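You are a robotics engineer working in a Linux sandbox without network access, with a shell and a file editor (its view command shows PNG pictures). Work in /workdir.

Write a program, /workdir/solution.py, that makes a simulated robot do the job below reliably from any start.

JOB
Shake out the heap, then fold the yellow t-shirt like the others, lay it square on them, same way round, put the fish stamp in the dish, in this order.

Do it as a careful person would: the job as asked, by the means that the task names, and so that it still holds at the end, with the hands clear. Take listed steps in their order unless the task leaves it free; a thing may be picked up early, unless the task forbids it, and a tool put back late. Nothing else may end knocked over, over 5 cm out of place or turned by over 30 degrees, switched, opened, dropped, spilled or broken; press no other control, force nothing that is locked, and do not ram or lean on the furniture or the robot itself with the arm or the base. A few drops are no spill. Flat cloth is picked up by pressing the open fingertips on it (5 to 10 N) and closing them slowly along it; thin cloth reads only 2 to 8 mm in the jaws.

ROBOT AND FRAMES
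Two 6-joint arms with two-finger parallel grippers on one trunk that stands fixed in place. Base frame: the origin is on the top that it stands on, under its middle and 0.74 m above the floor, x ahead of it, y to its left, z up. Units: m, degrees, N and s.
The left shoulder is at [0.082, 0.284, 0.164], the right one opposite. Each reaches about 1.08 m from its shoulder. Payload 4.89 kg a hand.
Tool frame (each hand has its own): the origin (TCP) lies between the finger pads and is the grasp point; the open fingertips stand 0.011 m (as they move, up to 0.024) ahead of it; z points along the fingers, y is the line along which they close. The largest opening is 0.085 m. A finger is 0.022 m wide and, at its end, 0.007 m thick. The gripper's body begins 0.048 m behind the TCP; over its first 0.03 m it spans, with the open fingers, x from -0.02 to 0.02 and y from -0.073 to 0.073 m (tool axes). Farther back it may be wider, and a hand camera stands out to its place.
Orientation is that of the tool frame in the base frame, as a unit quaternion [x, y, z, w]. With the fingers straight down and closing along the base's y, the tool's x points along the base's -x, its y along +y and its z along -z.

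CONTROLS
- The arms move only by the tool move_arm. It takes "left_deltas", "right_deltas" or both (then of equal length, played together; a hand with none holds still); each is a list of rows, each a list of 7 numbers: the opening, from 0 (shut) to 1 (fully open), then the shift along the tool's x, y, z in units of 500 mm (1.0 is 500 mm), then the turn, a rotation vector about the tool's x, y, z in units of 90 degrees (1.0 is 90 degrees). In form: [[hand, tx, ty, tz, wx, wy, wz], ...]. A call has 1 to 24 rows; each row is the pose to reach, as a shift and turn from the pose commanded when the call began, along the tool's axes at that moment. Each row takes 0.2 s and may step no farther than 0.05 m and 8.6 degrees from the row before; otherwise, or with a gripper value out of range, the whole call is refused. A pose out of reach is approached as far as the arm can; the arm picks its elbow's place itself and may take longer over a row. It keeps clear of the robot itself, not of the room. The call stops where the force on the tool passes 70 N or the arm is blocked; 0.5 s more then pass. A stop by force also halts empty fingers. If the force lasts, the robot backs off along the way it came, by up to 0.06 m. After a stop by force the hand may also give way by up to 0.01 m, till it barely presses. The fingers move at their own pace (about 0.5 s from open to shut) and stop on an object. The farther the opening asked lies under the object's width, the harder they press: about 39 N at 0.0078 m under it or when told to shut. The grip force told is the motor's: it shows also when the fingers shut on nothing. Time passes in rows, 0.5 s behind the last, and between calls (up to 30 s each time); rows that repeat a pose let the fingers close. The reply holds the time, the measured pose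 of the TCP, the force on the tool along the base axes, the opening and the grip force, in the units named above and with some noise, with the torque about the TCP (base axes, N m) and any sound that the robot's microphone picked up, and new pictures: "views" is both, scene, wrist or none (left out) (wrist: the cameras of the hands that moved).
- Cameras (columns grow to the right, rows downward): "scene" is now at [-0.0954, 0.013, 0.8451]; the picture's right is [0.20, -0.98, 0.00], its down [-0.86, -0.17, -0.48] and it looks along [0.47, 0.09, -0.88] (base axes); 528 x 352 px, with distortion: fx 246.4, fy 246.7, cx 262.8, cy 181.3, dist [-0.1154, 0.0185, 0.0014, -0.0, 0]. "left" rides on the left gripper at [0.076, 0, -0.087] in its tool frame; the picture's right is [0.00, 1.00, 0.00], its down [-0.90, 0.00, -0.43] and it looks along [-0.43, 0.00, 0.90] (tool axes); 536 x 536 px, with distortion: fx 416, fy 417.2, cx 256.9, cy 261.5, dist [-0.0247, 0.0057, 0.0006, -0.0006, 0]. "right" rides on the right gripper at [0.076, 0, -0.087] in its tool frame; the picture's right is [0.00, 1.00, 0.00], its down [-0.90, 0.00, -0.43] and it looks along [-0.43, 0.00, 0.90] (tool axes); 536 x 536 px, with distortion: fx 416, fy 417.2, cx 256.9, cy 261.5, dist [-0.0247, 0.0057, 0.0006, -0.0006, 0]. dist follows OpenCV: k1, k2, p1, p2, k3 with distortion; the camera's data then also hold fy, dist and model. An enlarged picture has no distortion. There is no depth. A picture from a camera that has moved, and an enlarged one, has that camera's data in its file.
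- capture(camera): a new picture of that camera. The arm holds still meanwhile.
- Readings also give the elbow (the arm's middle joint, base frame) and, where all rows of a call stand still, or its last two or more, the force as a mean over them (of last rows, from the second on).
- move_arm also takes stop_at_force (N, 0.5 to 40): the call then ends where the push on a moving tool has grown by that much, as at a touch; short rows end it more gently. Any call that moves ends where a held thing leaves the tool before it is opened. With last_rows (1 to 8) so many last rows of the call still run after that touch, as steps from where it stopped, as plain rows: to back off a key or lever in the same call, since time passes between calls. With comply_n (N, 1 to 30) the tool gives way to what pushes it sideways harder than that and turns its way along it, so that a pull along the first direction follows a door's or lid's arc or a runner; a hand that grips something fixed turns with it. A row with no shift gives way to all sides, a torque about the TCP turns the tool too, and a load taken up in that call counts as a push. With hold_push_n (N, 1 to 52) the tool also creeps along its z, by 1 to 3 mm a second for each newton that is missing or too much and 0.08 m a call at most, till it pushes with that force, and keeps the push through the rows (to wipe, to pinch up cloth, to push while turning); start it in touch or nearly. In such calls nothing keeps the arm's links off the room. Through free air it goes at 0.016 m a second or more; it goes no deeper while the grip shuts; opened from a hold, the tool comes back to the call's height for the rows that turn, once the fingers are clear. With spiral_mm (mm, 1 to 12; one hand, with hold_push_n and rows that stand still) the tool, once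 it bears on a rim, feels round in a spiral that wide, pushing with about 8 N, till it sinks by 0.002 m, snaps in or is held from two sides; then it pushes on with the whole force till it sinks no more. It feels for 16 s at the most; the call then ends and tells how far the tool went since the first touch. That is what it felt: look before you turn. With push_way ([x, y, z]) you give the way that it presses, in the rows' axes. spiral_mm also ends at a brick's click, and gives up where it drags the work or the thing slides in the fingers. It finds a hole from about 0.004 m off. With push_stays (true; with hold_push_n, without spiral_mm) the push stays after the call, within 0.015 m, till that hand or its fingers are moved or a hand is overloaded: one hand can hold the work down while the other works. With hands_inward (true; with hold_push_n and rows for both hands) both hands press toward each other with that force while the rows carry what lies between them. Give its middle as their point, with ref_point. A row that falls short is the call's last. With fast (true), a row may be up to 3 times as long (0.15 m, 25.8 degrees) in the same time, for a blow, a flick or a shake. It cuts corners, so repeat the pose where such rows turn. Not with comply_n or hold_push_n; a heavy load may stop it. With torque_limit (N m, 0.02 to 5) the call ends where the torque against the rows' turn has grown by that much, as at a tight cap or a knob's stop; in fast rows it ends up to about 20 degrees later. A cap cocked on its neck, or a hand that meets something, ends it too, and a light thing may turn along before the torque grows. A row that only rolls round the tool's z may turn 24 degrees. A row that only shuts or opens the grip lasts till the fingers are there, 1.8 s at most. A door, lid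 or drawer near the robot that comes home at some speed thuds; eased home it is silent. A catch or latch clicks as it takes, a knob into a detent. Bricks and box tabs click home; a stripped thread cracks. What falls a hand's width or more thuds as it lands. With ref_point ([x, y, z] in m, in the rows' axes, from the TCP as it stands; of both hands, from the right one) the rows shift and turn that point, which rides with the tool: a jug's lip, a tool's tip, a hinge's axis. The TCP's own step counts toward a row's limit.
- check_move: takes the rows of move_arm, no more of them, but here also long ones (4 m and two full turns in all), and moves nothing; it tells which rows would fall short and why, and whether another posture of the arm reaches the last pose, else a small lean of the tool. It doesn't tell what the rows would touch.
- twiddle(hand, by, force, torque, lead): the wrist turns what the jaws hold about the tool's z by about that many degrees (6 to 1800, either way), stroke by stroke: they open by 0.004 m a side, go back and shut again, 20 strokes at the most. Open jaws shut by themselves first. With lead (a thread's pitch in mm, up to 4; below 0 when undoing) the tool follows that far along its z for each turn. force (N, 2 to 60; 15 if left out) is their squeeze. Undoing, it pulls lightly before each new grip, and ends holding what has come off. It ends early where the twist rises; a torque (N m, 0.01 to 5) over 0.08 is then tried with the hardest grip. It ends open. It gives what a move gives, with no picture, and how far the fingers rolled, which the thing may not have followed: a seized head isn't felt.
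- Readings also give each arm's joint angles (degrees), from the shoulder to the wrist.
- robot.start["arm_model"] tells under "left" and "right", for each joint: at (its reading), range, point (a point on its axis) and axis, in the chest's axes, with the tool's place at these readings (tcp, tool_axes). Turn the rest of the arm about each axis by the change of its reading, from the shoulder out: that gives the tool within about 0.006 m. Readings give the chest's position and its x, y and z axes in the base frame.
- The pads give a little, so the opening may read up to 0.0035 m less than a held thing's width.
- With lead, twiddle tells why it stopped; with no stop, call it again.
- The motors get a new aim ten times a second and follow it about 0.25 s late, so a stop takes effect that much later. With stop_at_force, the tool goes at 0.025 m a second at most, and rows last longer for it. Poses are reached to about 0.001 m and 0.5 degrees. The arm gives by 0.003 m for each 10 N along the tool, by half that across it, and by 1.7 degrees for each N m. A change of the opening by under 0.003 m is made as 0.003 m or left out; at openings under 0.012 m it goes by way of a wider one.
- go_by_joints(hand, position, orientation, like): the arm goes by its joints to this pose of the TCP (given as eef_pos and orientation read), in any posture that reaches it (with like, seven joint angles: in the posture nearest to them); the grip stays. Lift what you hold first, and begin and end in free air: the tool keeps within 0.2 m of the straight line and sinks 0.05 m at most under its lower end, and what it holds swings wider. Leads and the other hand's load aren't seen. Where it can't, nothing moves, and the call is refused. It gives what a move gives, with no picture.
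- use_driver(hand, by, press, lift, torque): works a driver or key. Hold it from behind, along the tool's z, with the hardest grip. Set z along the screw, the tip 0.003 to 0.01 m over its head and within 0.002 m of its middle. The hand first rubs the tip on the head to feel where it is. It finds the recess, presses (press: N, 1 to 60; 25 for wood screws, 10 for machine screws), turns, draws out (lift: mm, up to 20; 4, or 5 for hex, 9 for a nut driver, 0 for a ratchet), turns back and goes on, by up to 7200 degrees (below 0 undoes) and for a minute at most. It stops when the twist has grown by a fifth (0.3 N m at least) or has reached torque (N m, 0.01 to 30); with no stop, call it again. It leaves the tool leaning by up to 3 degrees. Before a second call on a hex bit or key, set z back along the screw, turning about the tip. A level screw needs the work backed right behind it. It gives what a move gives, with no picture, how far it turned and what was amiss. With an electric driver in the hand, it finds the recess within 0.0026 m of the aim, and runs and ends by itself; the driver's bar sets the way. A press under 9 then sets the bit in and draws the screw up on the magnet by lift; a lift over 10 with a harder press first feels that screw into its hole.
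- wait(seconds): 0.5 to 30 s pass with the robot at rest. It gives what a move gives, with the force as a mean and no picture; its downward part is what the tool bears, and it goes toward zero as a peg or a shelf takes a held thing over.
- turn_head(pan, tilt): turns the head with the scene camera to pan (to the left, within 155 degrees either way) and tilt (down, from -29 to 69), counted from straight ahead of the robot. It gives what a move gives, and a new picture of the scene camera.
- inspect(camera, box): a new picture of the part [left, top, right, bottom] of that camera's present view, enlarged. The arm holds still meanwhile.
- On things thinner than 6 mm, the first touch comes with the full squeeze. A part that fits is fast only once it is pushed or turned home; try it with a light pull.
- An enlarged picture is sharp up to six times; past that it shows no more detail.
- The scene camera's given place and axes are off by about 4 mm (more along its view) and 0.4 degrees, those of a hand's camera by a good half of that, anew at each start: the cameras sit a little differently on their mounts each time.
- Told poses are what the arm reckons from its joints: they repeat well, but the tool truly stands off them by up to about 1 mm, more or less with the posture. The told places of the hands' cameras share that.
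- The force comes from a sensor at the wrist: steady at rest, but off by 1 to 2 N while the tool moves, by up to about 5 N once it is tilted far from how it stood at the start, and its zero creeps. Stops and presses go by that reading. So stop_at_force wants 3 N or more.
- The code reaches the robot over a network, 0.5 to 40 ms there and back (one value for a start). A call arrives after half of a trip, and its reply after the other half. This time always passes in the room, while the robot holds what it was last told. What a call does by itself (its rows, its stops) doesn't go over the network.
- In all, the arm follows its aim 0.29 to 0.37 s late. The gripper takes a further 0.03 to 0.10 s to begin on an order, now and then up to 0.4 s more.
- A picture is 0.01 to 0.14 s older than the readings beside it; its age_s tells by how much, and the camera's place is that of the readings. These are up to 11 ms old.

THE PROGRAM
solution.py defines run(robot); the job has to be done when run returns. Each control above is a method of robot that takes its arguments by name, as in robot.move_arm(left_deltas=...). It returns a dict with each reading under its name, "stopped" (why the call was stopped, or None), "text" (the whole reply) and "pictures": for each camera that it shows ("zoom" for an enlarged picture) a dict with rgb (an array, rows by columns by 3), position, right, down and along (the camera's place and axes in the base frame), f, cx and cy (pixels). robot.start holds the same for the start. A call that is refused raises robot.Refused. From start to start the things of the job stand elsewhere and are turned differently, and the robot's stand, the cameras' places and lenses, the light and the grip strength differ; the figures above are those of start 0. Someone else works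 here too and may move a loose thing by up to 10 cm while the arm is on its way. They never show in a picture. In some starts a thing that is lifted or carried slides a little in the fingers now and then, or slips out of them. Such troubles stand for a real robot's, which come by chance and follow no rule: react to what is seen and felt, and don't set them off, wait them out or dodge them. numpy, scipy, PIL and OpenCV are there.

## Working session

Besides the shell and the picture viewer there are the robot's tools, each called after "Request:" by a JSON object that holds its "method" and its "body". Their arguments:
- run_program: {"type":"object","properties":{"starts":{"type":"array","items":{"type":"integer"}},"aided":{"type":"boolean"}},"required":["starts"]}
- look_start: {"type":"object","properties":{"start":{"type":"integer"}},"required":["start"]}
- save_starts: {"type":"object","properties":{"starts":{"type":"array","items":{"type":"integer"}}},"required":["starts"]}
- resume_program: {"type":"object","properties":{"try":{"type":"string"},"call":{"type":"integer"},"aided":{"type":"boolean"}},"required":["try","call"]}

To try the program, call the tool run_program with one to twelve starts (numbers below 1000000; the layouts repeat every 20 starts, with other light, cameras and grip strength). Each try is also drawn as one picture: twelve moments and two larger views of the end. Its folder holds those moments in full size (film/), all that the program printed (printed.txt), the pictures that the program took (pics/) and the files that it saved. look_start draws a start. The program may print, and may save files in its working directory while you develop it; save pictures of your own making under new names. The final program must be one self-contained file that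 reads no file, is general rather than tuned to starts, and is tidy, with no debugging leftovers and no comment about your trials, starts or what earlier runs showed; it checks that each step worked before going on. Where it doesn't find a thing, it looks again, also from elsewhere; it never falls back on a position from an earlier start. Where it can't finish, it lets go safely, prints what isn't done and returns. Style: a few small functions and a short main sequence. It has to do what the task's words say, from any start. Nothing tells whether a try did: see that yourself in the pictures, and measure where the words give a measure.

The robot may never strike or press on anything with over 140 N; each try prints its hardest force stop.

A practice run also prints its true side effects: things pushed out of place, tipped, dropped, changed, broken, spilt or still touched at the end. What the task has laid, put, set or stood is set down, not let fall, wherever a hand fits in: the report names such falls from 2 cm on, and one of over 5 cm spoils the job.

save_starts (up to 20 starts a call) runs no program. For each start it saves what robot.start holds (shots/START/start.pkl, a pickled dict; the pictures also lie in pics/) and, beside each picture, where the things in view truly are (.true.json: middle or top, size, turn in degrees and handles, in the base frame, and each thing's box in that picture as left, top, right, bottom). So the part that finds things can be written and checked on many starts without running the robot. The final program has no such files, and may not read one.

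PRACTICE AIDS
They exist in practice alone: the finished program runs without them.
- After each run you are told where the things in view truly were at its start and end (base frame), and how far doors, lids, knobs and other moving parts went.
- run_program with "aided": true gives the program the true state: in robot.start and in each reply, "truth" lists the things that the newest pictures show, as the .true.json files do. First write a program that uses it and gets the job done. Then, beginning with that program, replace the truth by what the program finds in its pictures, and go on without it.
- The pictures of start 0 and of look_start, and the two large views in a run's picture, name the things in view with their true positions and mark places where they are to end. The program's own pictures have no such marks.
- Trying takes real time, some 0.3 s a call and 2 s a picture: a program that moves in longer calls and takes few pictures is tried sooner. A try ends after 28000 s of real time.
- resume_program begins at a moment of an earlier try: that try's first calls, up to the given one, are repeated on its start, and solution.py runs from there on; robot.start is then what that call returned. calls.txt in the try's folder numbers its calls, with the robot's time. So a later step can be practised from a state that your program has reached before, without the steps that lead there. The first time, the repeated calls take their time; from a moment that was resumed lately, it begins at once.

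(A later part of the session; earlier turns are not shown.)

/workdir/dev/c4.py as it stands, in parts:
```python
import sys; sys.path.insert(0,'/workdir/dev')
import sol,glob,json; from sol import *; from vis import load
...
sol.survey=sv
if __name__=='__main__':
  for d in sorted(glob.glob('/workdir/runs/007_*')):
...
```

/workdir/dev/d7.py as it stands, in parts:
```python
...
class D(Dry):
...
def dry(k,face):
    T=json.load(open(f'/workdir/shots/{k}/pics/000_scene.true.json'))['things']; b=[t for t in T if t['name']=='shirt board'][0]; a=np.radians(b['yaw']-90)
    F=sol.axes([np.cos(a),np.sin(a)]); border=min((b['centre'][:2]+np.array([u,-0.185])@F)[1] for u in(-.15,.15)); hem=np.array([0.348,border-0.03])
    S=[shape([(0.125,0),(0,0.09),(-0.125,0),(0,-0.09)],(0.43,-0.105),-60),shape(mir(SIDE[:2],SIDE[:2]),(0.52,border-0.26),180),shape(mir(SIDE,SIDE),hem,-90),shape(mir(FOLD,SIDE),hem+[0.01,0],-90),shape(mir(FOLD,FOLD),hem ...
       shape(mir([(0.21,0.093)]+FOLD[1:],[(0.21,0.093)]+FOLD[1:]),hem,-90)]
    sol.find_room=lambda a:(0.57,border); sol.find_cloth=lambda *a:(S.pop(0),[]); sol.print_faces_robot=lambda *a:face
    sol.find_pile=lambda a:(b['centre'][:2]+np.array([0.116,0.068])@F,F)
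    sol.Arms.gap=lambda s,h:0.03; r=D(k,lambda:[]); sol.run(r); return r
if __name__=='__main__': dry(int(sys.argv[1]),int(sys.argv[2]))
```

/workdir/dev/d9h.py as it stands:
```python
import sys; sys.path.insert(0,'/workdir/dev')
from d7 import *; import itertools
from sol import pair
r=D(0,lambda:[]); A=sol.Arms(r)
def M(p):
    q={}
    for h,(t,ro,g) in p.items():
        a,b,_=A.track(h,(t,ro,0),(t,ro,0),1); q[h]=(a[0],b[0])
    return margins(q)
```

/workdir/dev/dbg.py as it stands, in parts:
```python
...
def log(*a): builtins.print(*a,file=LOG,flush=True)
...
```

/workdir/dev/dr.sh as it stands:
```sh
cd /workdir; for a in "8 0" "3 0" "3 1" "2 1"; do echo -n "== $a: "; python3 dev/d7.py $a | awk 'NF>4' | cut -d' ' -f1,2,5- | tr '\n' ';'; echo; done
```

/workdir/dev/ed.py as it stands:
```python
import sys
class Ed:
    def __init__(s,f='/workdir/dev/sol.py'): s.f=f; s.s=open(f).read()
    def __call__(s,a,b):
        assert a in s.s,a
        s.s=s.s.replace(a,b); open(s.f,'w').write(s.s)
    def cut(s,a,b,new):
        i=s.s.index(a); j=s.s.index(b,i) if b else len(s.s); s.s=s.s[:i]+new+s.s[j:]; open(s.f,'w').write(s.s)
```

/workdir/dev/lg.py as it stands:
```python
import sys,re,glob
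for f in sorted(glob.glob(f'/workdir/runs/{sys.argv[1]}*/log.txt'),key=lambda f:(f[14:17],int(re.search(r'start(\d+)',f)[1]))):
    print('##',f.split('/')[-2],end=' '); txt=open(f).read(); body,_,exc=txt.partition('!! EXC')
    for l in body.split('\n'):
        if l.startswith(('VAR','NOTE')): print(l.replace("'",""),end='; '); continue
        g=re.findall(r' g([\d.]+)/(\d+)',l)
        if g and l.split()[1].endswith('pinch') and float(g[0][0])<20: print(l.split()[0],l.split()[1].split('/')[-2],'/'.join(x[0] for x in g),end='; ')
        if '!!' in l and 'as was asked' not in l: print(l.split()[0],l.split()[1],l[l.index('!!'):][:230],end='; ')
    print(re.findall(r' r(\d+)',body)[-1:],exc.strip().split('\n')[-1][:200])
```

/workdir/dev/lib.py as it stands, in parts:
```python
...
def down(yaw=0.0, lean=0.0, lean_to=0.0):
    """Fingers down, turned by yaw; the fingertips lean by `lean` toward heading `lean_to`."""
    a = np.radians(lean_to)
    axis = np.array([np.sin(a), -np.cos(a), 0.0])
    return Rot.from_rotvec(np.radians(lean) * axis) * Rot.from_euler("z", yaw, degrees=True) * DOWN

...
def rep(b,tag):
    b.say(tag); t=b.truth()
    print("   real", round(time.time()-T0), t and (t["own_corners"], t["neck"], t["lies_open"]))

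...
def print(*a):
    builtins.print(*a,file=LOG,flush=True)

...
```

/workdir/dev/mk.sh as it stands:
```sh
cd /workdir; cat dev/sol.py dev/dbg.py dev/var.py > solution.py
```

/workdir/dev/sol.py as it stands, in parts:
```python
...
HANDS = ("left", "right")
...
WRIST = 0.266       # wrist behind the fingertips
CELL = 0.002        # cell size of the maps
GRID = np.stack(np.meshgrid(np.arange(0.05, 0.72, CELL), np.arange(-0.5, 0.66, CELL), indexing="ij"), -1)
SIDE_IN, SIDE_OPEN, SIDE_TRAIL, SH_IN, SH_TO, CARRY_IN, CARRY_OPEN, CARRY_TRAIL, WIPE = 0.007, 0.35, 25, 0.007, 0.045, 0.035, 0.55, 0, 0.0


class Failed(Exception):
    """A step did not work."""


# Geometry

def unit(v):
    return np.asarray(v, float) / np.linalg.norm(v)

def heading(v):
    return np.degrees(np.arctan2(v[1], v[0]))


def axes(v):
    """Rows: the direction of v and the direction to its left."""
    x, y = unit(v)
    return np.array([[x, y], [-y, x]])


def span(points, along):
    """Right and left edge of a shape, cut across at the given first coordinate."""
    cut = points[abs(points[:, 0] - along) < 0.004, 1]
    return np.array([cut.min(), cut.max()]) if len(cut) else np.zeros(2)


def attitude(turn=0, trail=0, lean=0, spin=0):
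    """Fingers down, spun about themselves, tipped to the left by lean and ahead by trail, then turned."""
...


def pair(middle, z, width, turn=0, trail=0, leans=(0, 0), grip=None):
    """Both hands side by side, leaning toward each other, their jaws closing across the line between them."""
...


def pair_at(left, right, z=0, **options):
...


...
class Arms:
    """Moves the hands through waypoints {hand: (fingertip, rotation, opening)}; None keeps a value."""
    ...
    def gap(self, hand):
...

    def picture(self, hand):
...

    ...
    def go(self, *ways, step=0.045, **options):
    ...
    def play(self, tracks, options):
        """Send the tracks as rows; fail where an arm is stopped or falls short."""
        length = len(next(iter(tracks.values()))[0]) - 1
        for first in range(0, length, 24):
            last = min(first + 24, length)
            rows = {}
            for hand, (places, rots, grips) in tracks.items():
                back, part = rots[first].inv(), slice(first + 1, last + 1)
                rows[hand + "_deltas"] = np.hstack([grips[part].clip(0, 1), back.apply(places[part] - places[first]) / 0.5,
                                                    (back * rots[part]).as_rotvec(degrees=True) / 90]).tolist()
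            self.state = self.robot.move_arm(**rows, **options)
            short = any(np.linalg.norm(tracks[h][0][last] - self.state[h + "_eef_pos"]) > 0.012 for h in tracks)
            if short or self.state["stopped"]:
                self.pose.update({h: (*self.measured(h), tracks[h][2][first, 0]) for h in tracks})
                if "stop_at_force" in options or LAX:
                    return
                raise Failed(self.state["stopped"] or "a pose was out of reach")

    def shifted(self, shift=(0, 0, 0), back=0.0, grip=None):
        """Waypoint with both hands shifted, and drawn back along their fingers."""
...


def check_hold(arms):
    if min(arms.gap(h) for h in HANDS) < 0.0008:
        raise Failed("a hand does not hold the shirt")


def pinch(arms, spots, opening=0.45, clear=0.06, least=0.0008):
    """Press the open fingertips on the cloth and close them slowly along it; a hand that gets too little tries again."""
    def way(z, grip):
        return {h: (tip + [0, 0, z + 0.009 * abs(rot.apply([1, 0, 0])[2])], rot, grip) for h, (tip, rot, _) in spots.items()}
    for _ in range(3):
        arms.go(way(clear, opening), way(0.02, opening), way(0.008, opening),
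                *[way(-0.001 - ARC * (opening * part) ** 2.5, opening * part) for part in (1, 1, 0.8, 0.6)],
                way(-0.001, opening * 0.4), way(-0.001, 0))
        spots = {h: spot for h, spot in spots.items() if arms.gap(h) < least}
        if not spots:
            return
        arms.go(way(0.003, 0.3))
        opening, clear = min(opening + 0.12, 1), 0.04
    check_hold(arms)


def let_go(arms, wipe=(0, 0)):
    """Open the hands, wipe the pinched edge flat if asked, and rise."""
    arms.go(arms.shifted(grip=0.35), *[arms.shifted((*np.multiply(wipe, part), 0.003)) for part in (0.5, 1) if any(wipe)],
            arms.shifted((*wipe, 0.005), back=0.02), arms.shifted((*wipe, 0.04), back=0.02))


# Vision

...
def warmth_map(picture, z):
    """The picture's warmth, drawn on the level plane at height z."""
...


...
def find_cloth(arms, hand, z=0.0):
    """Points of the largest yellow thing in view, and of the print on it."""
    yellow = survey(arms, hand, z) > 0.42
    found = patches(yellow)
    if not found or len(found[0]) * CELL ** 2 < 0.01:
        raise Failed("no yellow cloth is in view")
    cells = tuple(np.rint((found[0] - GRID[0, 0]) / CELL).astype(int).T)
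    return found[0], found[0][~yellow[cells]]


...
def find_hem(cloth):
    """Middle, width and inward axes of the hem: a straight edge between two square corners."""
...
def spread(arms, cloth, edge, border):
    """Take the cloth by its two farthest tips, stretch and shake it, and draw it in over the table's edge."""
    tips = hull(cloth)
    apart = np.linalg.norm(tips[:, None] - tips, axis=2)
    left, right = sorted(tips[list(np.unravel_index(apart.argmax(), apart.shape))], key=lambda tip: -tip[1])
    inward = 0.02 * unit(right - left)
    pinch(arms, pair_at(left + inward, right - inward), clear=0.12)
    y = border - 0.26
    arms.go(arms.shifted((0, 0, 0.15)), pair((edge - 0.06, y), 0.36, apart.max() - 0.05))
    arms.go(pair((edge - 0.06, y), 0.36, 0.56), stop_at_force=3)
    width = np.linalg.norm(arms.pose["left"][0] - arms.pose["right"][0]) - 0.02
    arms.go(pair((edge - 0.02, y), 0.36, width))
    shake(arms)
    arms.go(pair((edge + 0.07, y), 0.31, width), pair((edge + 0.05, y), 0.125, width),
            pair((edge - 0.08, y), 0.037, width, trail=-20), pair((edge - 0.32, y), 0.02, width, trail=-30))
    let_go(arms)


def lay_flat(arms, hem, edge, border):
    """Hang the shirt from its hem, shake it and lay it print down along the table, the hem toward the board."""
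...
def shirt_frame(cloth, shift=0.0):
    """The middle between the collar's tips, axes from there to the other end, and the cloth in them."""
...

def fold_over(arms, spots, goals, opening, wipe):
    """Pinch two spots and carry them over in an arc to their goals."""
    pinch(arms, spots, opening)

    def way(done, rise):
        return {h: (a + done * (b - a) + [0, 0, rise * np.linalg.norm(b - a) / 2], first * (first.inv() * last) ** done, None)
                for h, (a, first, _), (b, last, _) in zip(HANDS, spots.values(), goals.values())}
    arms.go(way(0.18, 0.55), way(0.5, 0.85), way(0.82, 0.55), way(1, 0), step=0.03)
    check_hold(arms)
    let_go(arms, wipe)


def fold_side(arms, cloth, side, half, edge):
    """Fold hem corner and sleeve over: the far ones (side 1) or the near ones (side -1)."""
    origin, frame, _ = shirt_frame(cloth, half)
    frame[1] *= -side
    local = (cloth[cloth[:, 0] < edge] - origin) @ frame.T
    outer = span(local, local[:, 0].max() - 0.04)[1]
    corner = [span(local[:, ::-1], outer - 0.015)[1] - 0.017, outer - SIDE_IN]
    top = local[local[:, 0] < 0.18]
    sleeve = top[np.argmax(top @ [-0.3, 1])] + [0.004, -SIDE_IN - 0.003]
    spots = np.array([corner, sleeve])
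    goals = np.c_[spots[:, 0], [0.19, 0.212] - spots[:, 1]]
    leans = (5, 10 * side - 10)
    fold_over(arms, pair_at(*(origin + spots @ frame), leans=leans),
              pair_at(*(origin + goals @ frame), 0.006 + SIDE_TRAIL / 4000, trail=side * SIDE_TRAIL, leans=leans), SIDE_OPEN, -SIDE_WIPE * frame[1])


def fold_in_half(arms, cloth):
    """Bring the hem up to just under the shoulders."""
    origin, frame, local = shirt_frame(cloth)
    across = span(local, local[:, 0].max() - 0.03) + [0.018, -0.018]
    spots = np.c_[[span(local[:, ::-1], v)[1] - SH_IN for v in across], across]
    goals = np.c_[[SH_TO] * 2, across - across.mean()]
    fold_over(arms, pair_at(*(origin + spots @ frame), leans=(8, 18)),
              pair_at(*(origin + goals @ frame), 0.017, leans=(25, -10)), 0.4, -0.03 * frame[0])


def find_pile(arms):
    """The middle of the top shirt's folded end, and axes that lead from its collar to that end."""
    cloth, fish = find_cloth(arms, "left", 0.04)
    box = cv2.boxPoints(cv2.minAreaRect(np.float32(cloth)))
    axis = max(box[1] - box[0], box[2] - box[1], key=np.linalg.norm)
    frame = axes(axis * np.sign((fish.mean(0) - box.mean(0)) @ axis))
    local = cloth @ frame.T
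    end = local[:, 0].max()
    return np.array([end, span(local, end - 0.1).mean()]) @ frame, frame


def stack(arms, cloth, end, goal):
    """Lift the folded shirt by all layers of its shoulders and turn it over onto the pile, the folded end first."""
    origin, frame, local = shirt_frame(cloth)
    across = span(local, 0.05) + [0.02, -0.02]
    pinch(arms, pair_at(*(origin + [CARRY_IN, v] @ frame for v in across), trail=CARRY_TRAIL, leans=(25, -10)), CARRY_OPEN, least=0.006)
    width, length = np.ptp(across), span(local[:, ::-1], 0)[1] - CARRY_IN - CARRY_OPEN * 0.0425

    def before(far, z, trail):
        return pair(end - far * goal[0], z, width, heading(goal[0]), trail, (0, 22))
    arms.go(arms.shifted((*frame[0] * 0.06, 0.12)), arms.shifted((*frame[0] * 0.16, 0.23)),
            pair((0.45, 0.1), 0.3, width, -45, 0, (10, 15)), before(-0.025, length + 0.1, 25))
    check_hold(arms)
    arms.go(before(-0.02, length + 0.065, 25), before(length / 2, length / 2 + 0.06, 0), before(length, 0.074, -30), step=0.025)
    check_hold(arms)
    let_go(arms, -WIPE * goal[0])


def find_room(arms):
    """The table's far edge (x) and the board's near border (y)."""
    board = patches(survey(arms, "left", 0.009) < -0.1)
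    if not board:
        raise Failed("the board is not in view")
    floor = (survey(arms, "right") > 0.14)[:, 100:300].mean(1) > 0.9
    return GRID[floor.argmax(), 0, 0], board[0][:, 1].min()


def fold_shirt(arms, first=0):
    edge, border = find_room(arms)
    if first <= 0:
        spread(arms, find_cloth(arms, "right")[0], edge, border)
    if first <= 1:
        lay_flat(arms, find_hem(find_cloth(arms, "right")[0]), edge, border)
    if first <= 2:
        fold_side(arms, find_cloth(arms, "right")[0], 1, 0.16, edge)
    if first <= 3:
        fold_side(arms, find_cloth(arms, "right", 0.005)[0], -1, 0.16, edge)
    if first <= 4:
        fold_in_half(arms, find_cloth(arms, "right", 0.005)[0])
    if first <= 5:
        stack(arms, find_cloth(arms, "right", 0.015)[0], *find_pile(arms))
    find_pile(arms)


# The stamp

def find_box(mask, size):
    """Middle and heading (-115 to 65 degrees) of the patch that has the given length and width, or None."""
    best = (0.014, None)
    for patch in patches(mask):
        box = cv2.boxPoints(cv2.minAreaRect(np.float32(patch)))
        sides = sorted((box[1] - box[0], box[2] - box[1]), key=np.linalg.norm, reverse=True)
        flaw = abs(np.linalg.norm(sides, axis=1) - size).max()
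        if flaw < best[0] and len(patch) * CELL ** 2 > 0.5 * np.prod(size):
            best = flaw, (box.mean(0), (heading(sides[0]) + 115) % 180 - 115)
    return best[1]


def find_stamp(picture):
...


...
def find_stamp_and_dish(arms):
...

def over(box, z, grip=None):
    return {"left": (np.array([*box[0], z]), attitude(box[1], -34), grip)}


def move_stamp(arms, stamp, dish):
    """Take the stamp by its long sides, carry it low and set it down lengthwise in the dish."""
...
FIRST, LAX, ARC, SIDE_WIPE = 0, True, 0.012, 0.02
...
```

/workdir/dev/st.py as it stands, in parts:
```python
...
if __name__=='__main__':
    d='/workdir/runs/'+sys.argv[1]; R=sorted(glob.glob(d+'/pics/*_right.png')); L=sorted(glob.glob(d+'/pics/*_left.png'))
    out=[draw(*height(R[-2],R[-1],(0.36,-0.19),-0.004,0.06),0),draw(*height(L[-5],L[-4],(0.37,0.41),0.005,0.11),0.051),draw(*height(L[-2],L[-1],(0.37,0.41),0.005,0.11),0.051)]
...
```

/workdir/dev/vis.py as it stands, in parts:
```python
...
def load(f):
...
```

Request:
{"method": "resume_program", "body": {"try": "014_start0", "call": 40, "aided": true}}

```text
start 0: the program ran to its end; ended at 185 s after 27 calls; force stops 0; side effects: none; picture: runs/016_start0/film.png
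truly, at the start (base frame, m): yellow t-shirt middle [0.433, -0.096, 0.032], its own corners (two of the hem, then the upper outer ends) [[0.354, -0.1, 0.001], [0.426, -0.091, 0.001], [0.482, -0.194, 0.001], [0.378, -0.019, 0.001]], the middle of its top edge [0.517, -0.118, 0.005], 21% lying open; fish stamp middle [0.276, 0.21, 0.023], turned 90.0 degrees; dish top [0.416, 0.21, 0.013], turned 90.0 degrees; folded yellow t-shirt middle [0.371, 0.415, 0.04], turned 91.0 degrees; folded yellow t-shirt middle [0.361, 0.411, 0.019], turned 89.0 degrees; dish middle [0.416, 0.21, 0.017], turned 90.0 degrees; shirt board middle [0.366, 0.345, 0.005], turned 90.0 degrees
truly, at the end (base frame, m): yellow t-shirt middle [0.383, 0.404, 0.064], its own corners (two of the hem, then the upper outer ends) [[0.273, 0.383, 0.064], [0.289, 0.434, 0.075], [0.397, 0.441, 0.065], [0.392, 0.38, 0.065]], the middle of its top edge [0.294, 0.409, 0.061], 25% lying open; fish stamp middle [0.276, 0.21, 0.023], turned 90.0 degrees; dish top [0.416, 0.21, 0.013], turned 90.0 degrees; folded yellow t-shirt middle [0.371, 0.415, 0.04], turned 91.0 degrees; folded yellow t-shirt middle [0.361, 0.411, 0.019], turned 89.0 degrees; shirt board middle [0.366, 0.345, 0.005], turned 90.0 degrees; dish middle [0.416, 0.21, 0.017], turned 90.0 degrees; brown muslin middle [0.24, 0.733, 0.026], its own corners [[0.261, 0.738, 0.001], [0.225, 0.81, 0.008], [0.267, 0.675, 0.055], [0.209, 0.614, 0.001]], 13% lying open
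```

```bash
cd /workdir; python3 dev/lg.py 016; grep capture runs/016_start0/log.txt | awk '{printf "%s ", $NF}'; python3 dev/st.py 016_start0
```

```text
## 016_start0 VAR -1 {CARRY_IN: 0.05, CARRY_OPEN: 0.95, WIPE: 0}; 8 stack 7.6/8.8; ['226'] 
0.037 0.037 0.037 0.037 0.093 0.093 0.093 0.087 0.087 0.087 
```

View /workdir/pics/m.png

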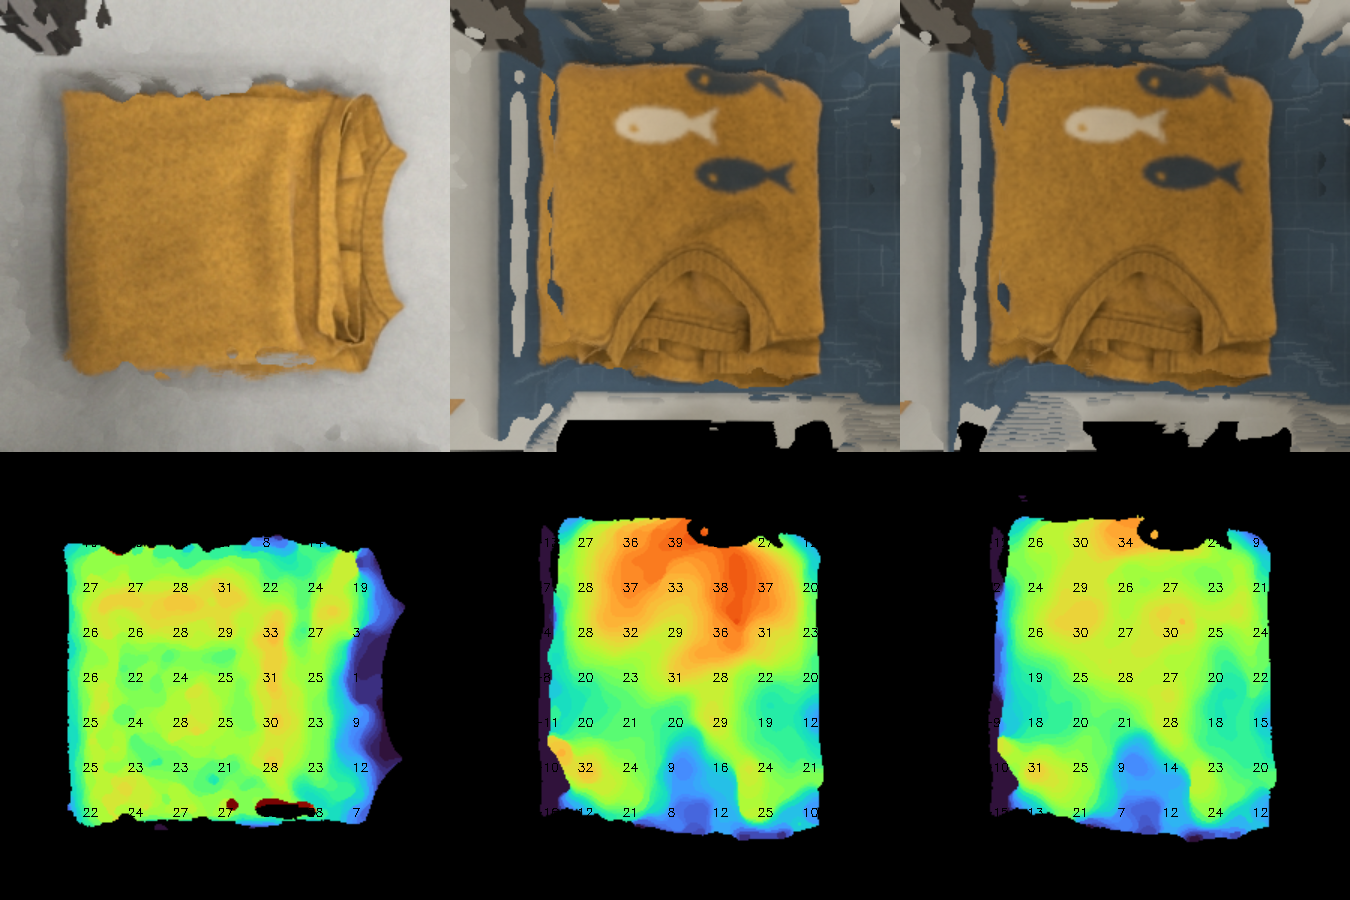

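```bash
cd /workdir/dev; cat c4.py | head -30; cat > g1.py <<'E'
import sys,glob,re; sys.path.insert(0,'/workdir/dev')
import sol; from sol import *; from vis import load
def cloth_of(f,z):
    p=load(f); p.setdefault('fy',p['f']); sol.survey=lambda a,h,z=0:warmth_map(p,z); return sol.find_cloth(None,None,z)
if __name__=='__main__':
  for d in sorted(glob.glob(f'/workdir/runs/{sys.argv[1]}*')):
    R=[f for f in sorted(glob.glob(d+'/pics/*_right.png')) if '/000_' not in f]; print(d[14:],end=' ')
    for f,z,sh in zip(R[3:7],(0,0.005,0.005,0.015),(0,0.16,0,0)):
        c,fish=cloth_of(f,z); o,fr,l=shirt_frame(c,sh); L=l[:,0].max()
        print('| A%.0f L%.0f W'%(len(c)*4e-3,L*1e3),*['%.0f'%(np.ptp(span(l,L-u))*1e3) for u in (0.03,0.14)],'%.0f'%(np.ptp(span(l,0.05))*1e3),'T%.0f'%(np.ptp(l[:,1])*1e3),'p%d'%len(fish),end=' ')
    print()
E
python3 g1.py '01[14]'
```

```text
import sys; sys.path.insert(0,'/workdir/dev')
import sol,glob,json; from sol import *; from vis import load
np.set_printoptions(precision=3,suppress=True)
def fix(f):
    p=load(f); p.setdefault('dist',np.zeros(5)); p.setdefault('fy',p['f']); return p
def sv(f,hand,z=0.0):
    p=fix(f); u,v=pixels(p,np.insert(GRID,2,z,axis=2)); return cv2.remap(warmth(p['rgb']),u,v,cv2.INTER_LINEAR)
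sol.survey=sv
if __name__=='__main__':
  for d in sorted(glob.glob('/workdir/runs/007_*')):
    Z=sorted(glob.glob(d+'/pics/*zoom.png')); c,f=find_cloth(Z[0],'r'); h=find_hem(c)
    y=warmth(fix(Z[1])['rgb'])>0.42; s=ndimage.binary_fill_holes(ndimage.binary_opening(y,iterations=2))
    c2,f2=find_cloth(Z[2],'r'); col,fr=shirt_frame(c2,(0,1)); c3,_=find_cloth(Z[4],'r'); col3,fr3=shirt_frame(c3,(0,1))
    print(d[-2:],None if h is None else h.ravel(),round((s&~y).sum()/s.sum(),4),len(c2)*4e-6//1e-3,len(f2),col,round(heading(fr[0])),col3,round(heading(fr3[0])))
  for d in sorted(glob.glob('/workdir/runs/008_*')):
    k=int(d.split('start')[1]); T=json.load(open(f'/workdir/shots/{k%20}/pics/000_scene.true.json'))['things']; t=[t for t in T if t['name'].startswith('folded') and t['centre'][2]>0.03]
    e,fr=find_pile(d+'/pics/001_left.png')
    fl=(sv(d+'/pics/001_right.png','r')>0.14)[:,100:300].mean(1)>0.9
    print(k,e,round(heading(fr[0]),1),t and ((e-t[0]['centre'][:2])@fr.T,t[0]['yaw']-90),GRID[fl.argmax(),0,0].round(3),patches(sv(d+'/pics/001_left.png','l',0.009)<-0.1)[0][:,1].min().round(3))
011_start0 | A144 L440 W 322 320 328 T436 p0 | A110 L435 W 238 246 256 T330 p0 | A76 L437 W 169 179 187 T189 p0 | A36 L208 W 179 185 184 T191 p0 
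011_start1 
011_start2 | A143 L436 W 308 316 326 T482 p0 | A111 L432 W 244 254 254 T330 p0 | A80 L432 W 180 192 192 T200 p0 | A40 L220 W 188 192 192 T198 p0 
011_start3 | A146 L439 W 310 316 322 T476 p0 | A114 L437 W 246 256 256 T332 p0 | A82 L438 W 178 192 198 T207 p0 | A40 L215 W 198 196 198 T205 p0 
011_start4 | A144 L439 W 320 318 332 T444 p0 | A109 L437 W 240 248 254 T306 p0 | A77 L436 W 164 180 188 T192 p0 | A37 L214 W 186 190 188 T197 p0 
011_start5 | A143 L442 W 324 324 326 T407 p0 | A107 L437 W 238 242 244 T296 p0 | A78 L446 W 172 182 185 T192 p0 | A39 L228 W 187 185 185 T198 p0 
011_start6 | A146 L437 W 311 318 330 T465 p0 | A115 L440 W 248 258 258 T340 p0 | A82 L439 W 183 193 185 T199 p0 | A40 L219 W 197 191 189 T199 p0 
011_start7 | A143 L437 W 308 318 320 T448 p0 | A113 L440 W 242 254 258 T336 p0 | A82 L436 W 174 192 202 T206 p0 | A40 L221 W 198 203 198 T211 p0 
014_start0 | A140 L437 W 320 318 324 T406 p0 | A108 L433 W 250 250 250 T298 p0 | A78 L434 W 178 182 186 T193 p0 | A38 L220 W 188 186 182 T191 p0 
014_start1 | A144 L443 W 322 320 330 T432 p0 | A112 L437 W 246 252 258 T318 p0 | A79 L437 W 174 182 196 T198 p0 | A42 L229 W 186 194 195 T198 p0 
014_start2 | A140 L435 W 312 318 328 T416 p0 | A110 L435 W 238 248 256 T320 p0 | A79 L431 W 176 185 194 T199 p0 | A41 L219 W 190 195 199 T200 p0 
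014_start3 | A145 L439 W 312 316 326 T464 p0 | A113 L438 W 244 252 266 T332 p0 | A80 L432 W 174 183 201 T205 p0 | A41 L221 W 193 201 199 T202 p0 
014_start4 | A144 L440 W 320 318 328 T438 p0 | A113 L436 W 246 252 260 T326 p0 | A80 L437 W 172 184 194 T197 p0 | A38 L215 W 185 193 195 T205 p0 
014_start5 | A142 L439 W 324 326 316 T410 p0 | A107 L437 W 238 242 240 T290 p0 | A77 L442 W 173 177 187 T188 p0 | A40 L226 W 183 185 185 T191 p0 
014_start6 | A143 L438 W 312 316 328 T437 p0 | A112 L438 W 240 248 266 T325 p0 | A79 L436 W 176 185 194 T199 p0 | A41 L226 W 190 192 192 T201 p0 
014_start7 | A145 L438 W 310 314 314 T474 p0 | A113 L435 W 250 254 252 T331 p0 | A80 L433 W 182 190 186 T196 p0 | A40 L227 W 193 190 189 T197 p0 
```

```bash
cd /workdir/dev; cp sol.py sol_014.py; python3 - <<'E'
from ed import *; rep=Ed()
rep.cut('SIDE_IN, SIDE_OPEN','\n\nclass Failed','')
rep('''    """A step did not work."""
''','''    """A step did not work."""


def require(done, otherwise):
    if not done:
        raise Failed(otherwise)
''')
rep('''    if min(arms.gap(h) for h in HANDS) < 0.0008:
        raise Failed("a hand does not hold the shirt")
''','''    require(min(arms.gap(h) for h in HANDS) >= LAYER, "a hand does not hold the shirt")
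''')
rep('CELL = 0.002 ','LAYER = 0.0008      # one layer of cloth in the jaws\nCELL = 0.002 ')
rep('least=0.0008','least=LAYER')
rep('ARC * (opening','0.012 * (opening')
rep('''                if "stop_at_force" in options or LAX:
                    return
                raise Failed(self.state["stopped"] or "a pose was out of reach")
''','''                require("stop_at_force" in options, self.state["stopped"] or "a pose was out of reach")
                return
''')
rep('''    if not found or len(found[0]) * CELL ** 2 < 0.01:
        raise Failed("no yellow cloth is in view")
''','''    require(found and len(found[0]) * CELL ** 2 > 0.01, "no yellow cloth is in view")
''')
rep.cut('def let_go','# Vision','''def let_go(arms, wipe=(0, 0)):
    """Open the hands, wipe the pinched edge flat if asked, and rise."""
    arms.go(arms.shifted(grip=0.35), *[arms.shifted((*np.multiply(wipe, part), 0.003)) for part in (0.25, 0.5, 0.75, 1) if any(wipe)],
            arms.shifted((*wipe, 0.01), back=0.015), arms.shifted((*wipe, 0.04), back=0.015))


''')
rep('''def fold_over(''','''def check_shape(arms, length, width, z):
    """The shirt on the table, which has to lie print down at the given size."""
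    cloth, fish = find_cloth(arms, "right", z)
    local = shirt_frame(cloth)[2]
    end = local[:, 0].max()
    widths = [np.ptp(span(local, at)) for at in (0.05, end - 0.14, end - 0.03)] + [np.ptp(local[:, 1])] * (width < 0.2)
    print("NOTE", np.round([end, *widths], 3))
    require(len(fish) < 50 and abs(end - length) < 0.02 and abs(np.array(widths) - width).max() < 0.028,
            "the shirt does not lie straight")
    return cloth


def fold_over(''')
rep('outer - SIDE_IN]','outer - 0.007]'); rep('-SIDE_IN - 0.003]','-0.01]'); rep('[0.19, 0.212]','[0.198, 0.212]')
rep('0.006 + SIDE_TRAIL / 4000, trail=side * SIDE_TRAIL, leans=leans), SIDE_OPEN, -SIDE_WIPE * frame[1])','0.012, trail=side * 15, leans=leans), 0.35, -SIDE_WIPE * frame[1])')
rep('- SH_IN for','- 0.007 for'); rep('0.017, leans=(25, -10)), 0.4, -0.03 * frame[0])','HEM_Z, leans=(20, 5)), 0.4, -HEM_WIPE * frame[0])')
rep('''    box = cv2.boxPoints(cv2.minAreaRect(np.float32(cloth)))
    axis''','''    require(len(fish) > 50, "no print shows on the pile")
    box = cv2.boxPoints(cv2.minAreaRect(np.float32(cloth)))
    axis''')
rep.cut('def stack','def find_room','''def on_pile(pile, near, z, trail, width=0.12, grip=None):
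    """Both hands over the pile, the given way from its folded end toward its collar."""
    end, frame = pile
    return pair(end - near * frame[0], z, width, heading(frame[0]), trail, (0, 22), grip)


def stack(arms, cloth, pile):
    """Lift the folded shirt by its shoulders and hem together and turn it over onto the pile, the folded end first."""
    origin, frame, local = shirt_frame(cloth)
    across = span(local, 0.05) + [0.02, -0.02]
    bite = np.clip(2 * local[:, 0].max() - BITE, 0.045, 0.07)
    pinch(arms, pair_at(*(origin + [bite, v] @ frame for v in across), leans=(25, -10)), 1, least=0.0055)
    width, hang = np.ptp(across), 0.2 - bite / 2
    print("NOTE bite", round(bite, 3))
    arms.go(arms.shifted((*frame[0] * 0.06, 0.12)), arms.shifted((*frame[0] * 0.16, 0.23)),
            pair((0.45, 0.1), 0.3, width, -45, 0, (10, 15)), on_pile(pile, -0.025, hang + 0.09, 25, width))
    check_hold(arms)
    arms.go(on_pile(pile, -0.02, hang + 0.055, 25, width), on_pile(pile, hang / 2, hang / 2 + 0.065, 0, width),
            on_pile(pile, 0.225 - bite, 0.075, -25, width), step=0.025)
    check_hold(arms)
    let_go(arms, -WIPE * pile[1][0])


def smooth(arms, pile):
    """Stroke the shoulders flat and pat the shirt down."""
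    arms.go(on_pile(pile, 0.09, 0.13, -20, grip=0), on_pile(pile, 0.09, 0.088, -20), on_pile(pile, 0.17, 0.086, -28),
            on_pile(pile, 0.235, 0.074, -33), on_pile(pile, 0.235, 0.12, -33), step=0.02)
    for near, trail in ((0.135, -15), (0.08, -8), (0.025, 0)):
        arms.go(*[on_pile(pile, near, z, trail, 0.09, 0.35) for z in (0.11, 0.066, 0.066, 0.11, 0.11)])


''')
rep('''    if not board:
        raise Failed("the board is not in view")
''','''    require(board, "the board is not in view")
''')
rep.cut('def fold_shirt','# The stamp','''def shake_out(arms, edge, border):
    """Spread the cloth until its hem shows, then lay it flat."""
    for _ in range(6):
        cloth = find_cloth(arms, "right")[0]
        hem = find_hem(cloth)
        if hem is not None:
            return lay_flat(arms, hem, edge, border)
        spread(arms, cloth, edge, border)
    raise Failed("the hem does not show")


def fold_shirt(arms):
    edge, border = find_room(arms)
    shake_out(arms, edge, border)
    fold_side(arms, check_shape(arms, 0.438, 0.32, 0), 1, 0.16, edge)
    fold_side(arms, check_shape(arms, 0.436, 0.252, 0.005), -1, 0.16, edge)
    fold_in_half(arms, check_shape(arms, 0.436, 0.188, 0.005))
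    cloth, pile = check_shape(arms, 0.243, 0.19, 0.015), find_pile(arms)
    stack(arms, cloth, pile)
    find_pile(arms)
    arms.go(on_pile(pile, 0.09, 0.3, -20))
    smooth(arms, pile)
    find_pile(arms)


''')
rep('''"""Middle and heading (-115 to 65 degrees) of''','''"""Middle and heading of'''); rep('(heading(sides[0]) + 115) % 180 - 115)','heading(sides[0]))')
rep.cut('def over(box','', '''def move_stamp(arms, stamp, dish, by_ends):
    """Take the stamp by its sides or its ends, carry it low and set it down lengthwise in the dish."""
    width = 0.05 if by_ends else 0.03

    def over(box, z, gap=None):
        turn = (box[1] + 90 * by_ends + 115) % 180 - 115
        return {"left": (np.array([*box[0], z]), attitude(turn, -34), gap and gap / 0.085)}
    arms.go(*[over(stamp, 0.08, width + 0.02)] * 2)
    seen = find_stamp(arms.picture("left"))
    require(seen and np.linalg.norm(seen[0] - stamp[0]) < 0.015, "the stamp has been moved")
    arms.go(over(seen, 0.08), over(seen, 0.052))
    arms.go(over(seen, 0.019), stop_at_force=5)
    require(not arms.state["stopped"], "the fingers met something beside the stamp")
    arms.go(over(seen, 0.019, 0))
    require(abs(arms.gap("left") - width) < 0.008, "the stamp is not in the hand")
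    arms.go(over(seen, 0.048), over(seen, 0.048), over(dish, 0.048), step=0.03)
    arms.go(over(dish, 0.016), step=0.003, stop_at_force=3)
    arms.go({"left": (None, None, (width + 0.009) / 0.085)})
    arms.go(over(dish, 0.1))


def put_stamp(arms):
    for attempt in range(8):
        stamp, dish = find_stamp_and_dish(arms)
        if np.linalg.norm(stamp[0] - dish[0]) < 0.012:
            return
        try:
            move_stamp(arms, stamp, dish, by_ends=attempt % 4 > 1)
        except Failed as why:
            print(f"Trying the stamp again: {why}.")
            wider = min(arms.gap("left") / 0.085 + 0.12, 1)
            arms.go({"left": (None, None, wider)}, {"left": (arms.pose["left"][0] + [0, 0, 0.06], None, None)})
    raise Failed("the stamp does not stay in the dish")


SIDE_WIPE, HEM_WIPE, HEM_Z, SH_TO, BITE, WIPE = 0.08, 0.05, 0.022, 0.095, 0.428, 0.085


def run(robot):
    arms = Arms(robot)
    fold_shirt(arms)
    put_stamp(arms)
''')
E
cat >> dbg.py <<'E'
def print(*a):
    log(*(a if a[0].startswith("NOTE") else ("NOTE !",*a)))
E
python3 - <<'E'
import re
s=open('/workdir/dev/d7.py').read()
s=s.replace("sol.Arms.gap=lambda s,h:0.03; r=D(k,lambda:[]); sol.run(r); return r","sol.check_shape=lambda *a:S.pop(0); sol.print=lambda *a:0; sol.Arms.gap=lambda s,h:0.03; r=D(k,lambda:[]); sol.fold_shirt(sol.Arms(r)); return r").replace("(0.21,0.093)","(0.187,0.093)")
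open('/workdir/dev/d7.py','w').write(s)
E
sh dr.sh; cat dry.py | tail -32
```

```text
== 8 0: 12 lay_flat j6 0.032@17;14 let_go wall 0.034@2;18 pinch wall 0.025@1;21 pinch j6 0.029@14;22 fold_over j6 0.032@0;27 let_go arms 0.027@4;28 fold_shirt reach 0.019@5;29 smooth reach 0.028@0;
== 3 0: 12 lay_flat j6 0.022@17;17 let_go wall 0.035@6;18 pinch wall 0.018@2;22 fold_over wall 0.033@11;27 let_go arms -0.039@4 mast 0.024@4;28 fold_shirt arms 0.025@0;29 smooth arms 0.006@20 mast 0.034@19;
== 3 1: 13 lay_flat j6 0.030@11;14 let_go j6 0.030@1;17 let_go wall 0.035@6;18 pinch wall 0.018@2;22 fold_over wall 0.033@11;27 let_go arms -0.039@4 mast 0.024@4;28 fold_shirt arms 0.025@0;29 smooth arms 0.006@20 mast 0.034@19;
== 2 1: 13 lay_flat j6 0.026@11;14 let_go j6 0.025@1;18 pinch wall 0.024@1;21 pinch j6 0.031@14;22 fold_over j6 0.034@0;27 let_go arms -0.047@4;28 fold_shirt reach 0.029@5 arms 0.018@0;29 smooth arms -0.004@19;
    return np.vstack([a*(1-t)+b*t for a,b,r in caps]),np.repeat([c[2] for c in caps],12)
def j6(sk,rot):
    a5=un(sk[5]-sk[4]); return np.degrees(np.arccos(np.clip(-a5@rot.apply([1,0,0]),-1,1)))
def margins(pose):
    S={h:skeleton(h,*pose[h]) for h in pose}; P={h:pts(h,S[h][0],*pose[h]) for h in S}
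    dist=lambda a,b:(np.linalg.norm(a[0][:,None]-b[0][None],axis=2)-a[1][:,None]-b[1][None]).min()
    return dict(wall=min(S[h][0][1:3,0].min() for h in S)+0.15, reach=0.817-max(S[h][1] for h in S), sing=min(S[h][2] for h in S)/10,
        arms=dist(P['left'],P['right']), own=min(dist((P[h][0][:36],P[h][1][:36]),(P[h][0][60:],P[h][1][60:])) for h in S),
        mast=min((np.hypot(P[h][0][:,0],P[h][0][:,1])-P[h][1]).min()-0.035 for h in S), table=min((P[h][0][:,2]-P[h][1])[np.r_[60:96,131]].min() for h in S),
        j6=min(175-j6(S[h][0],pose[h][1]) for h in S)/500)
class Dry:
    class Refused(Exception): pass
    def __init__(s,k,truth):
        s.start=pickle.load(open(f'/workdir/shots/{k}/start.pkl','rb')); s.truth=truth; s.n=0; s.rec=[]
        s.pose={h:(np.array(s.start[h+'_eef_pos']),Rot.from_quat(s.start[h+'_orientation'])) for h in('left','right')}; s.t=0
        s.start=s.reply()
    def reply(s):
        d=dict(s.start); d['clock']=s.t; d['pictures']={**d['pictures'],'zoom':d['pictures']['scene']}; d['truth']=s.truth()
        for h,(p,r) in s.pose.items(): d[h+'_eef_pos']=list(p); d[h+'_orientation']=list(r.as_quat())
        return d
    def move_arm(s,**kw):
        p0=dict(s.pose); rows={h:kw[h+'_deltas'] for h in p0 if h+'_deltas' in kw}; ms=[]
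        for i in range(len(next(iter(rows.values())))):
            for h in rows:
                r=np.array(rows[h][i]); s.pose[h]=(p0[h][0]+p0[h][1].apply(r[1:4]*0.5),p0[h][1]*Rot.from_rotvec(r[4:]*90,degrees=True))
            ms.append(margins(s.pose)); s.rec.append((s.n+1,dict(s.pose))); s.t+=0.2
        s.t+=0.7; s.n+=1
        f=sys._getframe(); 
        while f.f_code.co_name in('move_arm','play','go','move','f'): f=f.f_back
        builtins.print(s.n,f.f_code.co_name,f.f_lineno,f't{s.t:.0f}',' '.join(f"{k} {min(m[k] for m in ms):.3f}@{np.argmin([m[k] for m in ms])}" for k in ms[0] if min(m[k] for m in ms)<0.035))
        return s.reply()
    def __getattr__(s,k): return lambda **kw: s.reply()
```

```bash
cd /workdir/dev; cat > g2.py <<'E'
from d9h import *
piles=[]
for k in range(20):
    T=json.load(open(f'/workdir/shots/{k}/pics/000_scene.true.json'))['things']; b=[t for t in T if t['name']=='shirt board'][0]; a=np.radians(b['yaw']-90)
    F=sol.axes([np.cos(a),np.sin(a)]); piles.append((b['centre'][:2]+np.array([0.116,0.068])@F,F))
def W(near,z,tr,w,leans):
    ms=[M(pair(e-near*F[0],z,w,sol.heading(F[0]),tr,leans)) for e,F in piles]
    return ' '.join(f"{k} {min(m[k] for m in ms):.3f}@{np.argmin([m[k] for m in ms])}" for k in ms[0] if min(m[k] for m in ms)<0.05)
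if __name__=='__main__':
  print([(np.round(e,2).tolist(),round(sol.heading(F[0]))) for e,F in piles])
  for near,z in ((0.165,0.075),(0.235,0.078),(0.25,0.078),(0.25,0.12)):
    for tr in (-25,-35,-45,(-30,-50)):
      for leans in ((0,22),(-8,28)): print(near,z,tr,leans,W(near,z,tr,0.14,leans))
E
python3 g2.py
```

```text
[([0.48, 0.41], 0), ([0.46, 0.43], 4), ([0.45, 0.44], 6), ([0.47, 0.39], -18), ([0.46, 0.42], -2), ([0.49, 0.43], -4), ([0.49, 0.41], -7), ([0.45, 0.43], 5), ([0.52, 0.43], -1), ([0.5, 0.42], -8), ([0.47, 0.41], 1), ([0.46, 0.42], 3), ([0.47, 0.44], 10), ([0.48, 0.41], -3), ([0.45, 0.4], -7), ([0.47, 0.45], 6), ([0.48, 0.43], -4), ([0.48, 0.42], -11), ([0.46, 0.4], -14), ([0.45, 0.43], 8)]
0.165 0.075 -25 (0, 22) arms 0.050@14
0.165 0.075 -25 (-8, 28) 
0.165 0.075 -35 (0, 22) 
0.165 0.075 -35 (-8, 28) 
0.165 0.075 -45 (0, 22) 
0.165 0.075 -45 (-8, 28) 
0.165 0.075 (-30, -50) (0, 22) 
0.165 0.075 (-30, -50) (-8, 28) 
0.235 0.078 -25 (0, 22) arms -0.031@14 mast 0.029@3
0.235 0.078 -25 (-8, 28) arms -0.019@14 mast 0.031@3
0.235 0.078 -35 (0, 22) arms -0.009@14 mast 0.039@3
0.235 0.078 -35 (-8, 28) arms 0.000@14 mast 0.039@3
0.235 0.078 -45 (0, 22) arms 0.017@14 mast 0.050@18
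0.235 0.078 -45 (-8, 28) arms 0.024@14 mast 0.050@3
0.235 0.078 (-30, -50) (0, 22) arms 0.006@14
0.235 0.078 (-30, -50) (-8, 28) arms 0.017@14
0.25 0.078 -25 (0, 22) arms -0.046@14 mast 0.024@3
0.25 0.078 -25 (-8, 28) arms -0.034@14 mast 0.026@3
0.25 0.078 -35 (0, 22) arms -0.027@14 mast 0.033@3
0.25 0.078 -35 (-8, 28) arms -0.018@14 mast 0.034@3
0.25 0.078 -45 (0, 22) arms -0.001@14 mast 0.044@3
0.25 0.078 -45 (-8, 28) arms 0.007@14 mast 0.043@3
0.25 0.078 (-30, -50) (0, 22) arms -0.010@14 mast 0.049@18
0.25 0.078 (-30, -50) (-8, 28) arms 0.001@14 mast 0.049@3
0.25 0.12 -25 (0, 22) arms -0.024@3 mast 0.032@3
0.25 0.12 -25 (-8, 28) arms -0.026@3 mast 0.036@3
0.25 0.12 -35 (0, 22) arms -0.011@18 mast 0.038@3
0.25 0.12 -35 (-8, 28) arms -0.012@18 mast 0.040@3
0.25 0.12 -45 (0, 22) arms 0.005@18 mast 0.046@3
0.25 0.12 -45 (-8, 28) arms 0.004@18 mast 0.046@3
0.25 0.12 (-30, -50) (0, 22) arms -0.001@3
0.25 0.12 (-30, -50) (-8, 28) arms -0.002@3
```

```bash
cd /workdir/dev; python3 - <<'E'
from g2 import *
from sol import attitude
R=(np.array([0.42,-0.1,0.47]),attitude(trail=-17),1)
for near,z in ((0.09,0.13),(0.24,0.072),(0.24,0.12)):
  for tr in (-25,-35,-45,-55):
    ms=[M({"left":(np.array([*(e-near*F[0]+v*F[1]),z]),attitude(sol.heading(F[0]),tr),1),"right":R}) for e,F in piles for v in (-0.05,0.05)]
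    print(near,z,tr,' '.join(f"{k} {min(m[k] for m in ms):.3f}" for k in ms[0] if min(m[k] for m in ms)<0.06))
for near in (0.2,0.21,0.22):
  for z in (0.076,0.11): print(near,z,W(near,z,-43,0.12,(-8,28)), '|',W(near,z,-43,0.12,(-14,34)))
print(W(0.025,0.11,0,0.09,(-8,28)),W(-0.025,0.26,25,0.15,(-8,28)),W(-0.025,0.26,25,0.15,(0,22)))
E
```

```text
0.09 0.13 -25 
0.09 0.13 -35 
0.09 0.13 -45 
0.09 0.13 -55 
0.24 0.072 -25 own 0.059
0.24 0.072 -35 
0.24 0.072 -45 
0.24 0.072 -55 
0.24 0.12 -25 
0.24 0.12 -35 
0.24 0.12 -45 
0.24 0.12 -55 
0.2 0.076  | 
0.2 0.11  | 
0.21 0.076  | 
0.21 0.11  | 
0.22 0.076 arms 0.046@14 | arms 0.047@18
0.22 0.11 arms 0.041@18 | arms 0.040@18
  
```

```bash
cd /workdir/dev; python3 - <<'E'
from ed import *; rep=Ed()
rep('trail, (0, 22), grip)','trail, (-8, 28), grip)')
rep('let_go(arms, -WIPE * pile[1][0])','let_go(arms)')
rep.cut('    arms.go(on_pile(pile, 0.09, 0.13','    for near, trail in','''    def one(near, across, z, grip=None):
        return {"left": ([*(pile[0] + [-near, across] @ pile[1]), z], attitude(heading(pile[1][0]), -35), grip)}
    if BOTH:
        arms.go(on_pile(pile, 0.09, 0.3, -20), on_pile(pile, 0.09, 0.13, -20, grip=0))
        arms.go(on_pile(pile, 0.09, 0.088, -20), on_pile(pile, 0.165, 0.086, -30),
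                on_pile(pile, 0.22, 0.074, -43), on_pile(pile, 0.22, 0.074, -43), on_pile(pile, 0.22, 0.11, -43), on_pile(pile, 0.135, 0.11, -15), step=0.02)
    if STROKES:
        find_pile(arms)
        for across, z0, z1, grip in STROKES:
            arms.go(one(0.09, across, 0.13, grip))
            arms.go(one(0.09, across, 0.088), one(0.165, across, z0), one(0.24, across, z1), one(0.245, across, 0.12), step=0.02)
        find_pile(arms)
        arms.go(on_pile(pile, 0.09, 0.3, -20))
''')
rep('BITE, WIPE = 0.08, 0.05, 0.022, 0.095, 0.428, 0.085','BITE, BOTH, STROKES = 0.08, 0.05, 0.022, 0.095, 0.428, True, [(0,0.08,0.065,0.4)]')
E
cat > var.py <<'E'
def vary(v):
    P={}
    P["SIDE_WIPE"]=[0,0.05,0.08][v%3]
    P["HEM_WIPE"],P["SH_TO"]=[(0,0.09),(0.05,0.1),(0,0.1),(0.05,0.11)][v%4]
    P["BOTH"],P["STROKES"]=[(True,[(0,0.08,0.064,0.4)]),(False,[(0,0.085,0.07,1),(0.06,0.083,0.07,0.3),(-0.06,0.083,0.07,0.3)])][v//4%3==1]
    return P
E
sh dr.sh; sh mk.sh
```

```text
== 8 0: 12 lay_flat j6 0.032@17;14 let_go wall 0.034@2;18 pinch wall 0.025@1;21 pinch j6 0.029@14;22 fold_over j6 0.032@0;31 smooth arms 0.030@11;32 smooth arms -0.001@7;33 smooth arms 0.028@0;
== 3 0: 12 lay_flat j6 0.022@17;17 let_go wall 0.035@6;18 pinch wall 0.018@2;22 fold_over wall 0.033@11;31 smooth arms 0.030@10;32 smooth arms -0.001@7;33 smooth arms 0.027@0;
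== 3 1: 13 lay_flat j6 0.030@11;14 let_go j6 0.030@1;17 let_go wall 0.035@6;18 pinch wall 0.018@2;22 fold_over wall 0.033@11;31 smooth arms 0.030@10;32 smooth arms -0.001@7;33 smooth arms 0.027@0;
== 2 1: 13 lay_flat j6 0.026@11;14 let_go j6 0.025@1;18 pinch wall 0.024@1;21 pinch j6 0.031@14;22 fold_over j6 0.034@0;31 smooth arms 0.030@11;32 smooth arms -0.001@7;33 smooth arms 0.024@0;
```

```bash
cd /workdir/dev; python3 - <<'E'
from ed import *; rep=Ed()
rep(', on_pile(pile, 0.135, 0.11, -15), step',', on_pile(pile, 0.135, 0.16, -25), step')
rep.cut('''        find_pile(arms)
        arms.go(on_pile(pile, 0.09, 0.3, -20))''','def find_room','''    for near in (0.12, 0.085, 0.05, 0.018):
        arms.go(*[one(near, 0, z, 0.75) for z in (0.11, 0.07, 0.066, 0.066, 0.11, 0.11)])


''')
rep('''    arms.go(on_pile(pile, 0.09, 0.3, -20))
    smooth''','    smooth')
E
sh dr.sh; sh mk.sh
```

```text
== 8 0: 12 lay_flat j6 0.032@17;14 let_go wall 0.034@2;18 pinch wall 0.025@1;21 pinch j6 0.029@14;22 fold_over j6 0.032@0;30 smooth arms 0.021@11;31 smooth arms -0.007@7;32 smooth arms -0.001@1;33 smooth arms 0.028@0;
== 3 0: 12 lay_flat j6 0.022@17;17 let_go wall 0.035@6;18 pinch wall 0.018@2;22 fold_over wall 0.033@11;30 smooth arms 0.021@11;31 smooth arms -0.007@7;32 smooth arms -0.001@1;33 smooth arms 0.028@0;
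== 3 1: 13 lay_flat j6 0.030@11;14 let_go j6 0.030@1;17 let_go wall 0.035@6;18 pinch wall 0.018@2;22 fold_over wall 0.033@11;30 smooth arms 0.021@11;31 smooth arms -0.007@7;32 smooth arms -0.001@1;33 smooth arms 0.028@0;
== 2 1: 13 lay_flat j6 0.026@11;14 let_go j6 0.025@1;18 pinch wall 0.024@1;21 pinch j6 0.031@14;22 fold_over j6 0.034@0;30 smooth arms 0.021@11;31 smooth arms -0.007@7;32 smooth arms -0.005@1;33 smooth arms 0.028@0;
```

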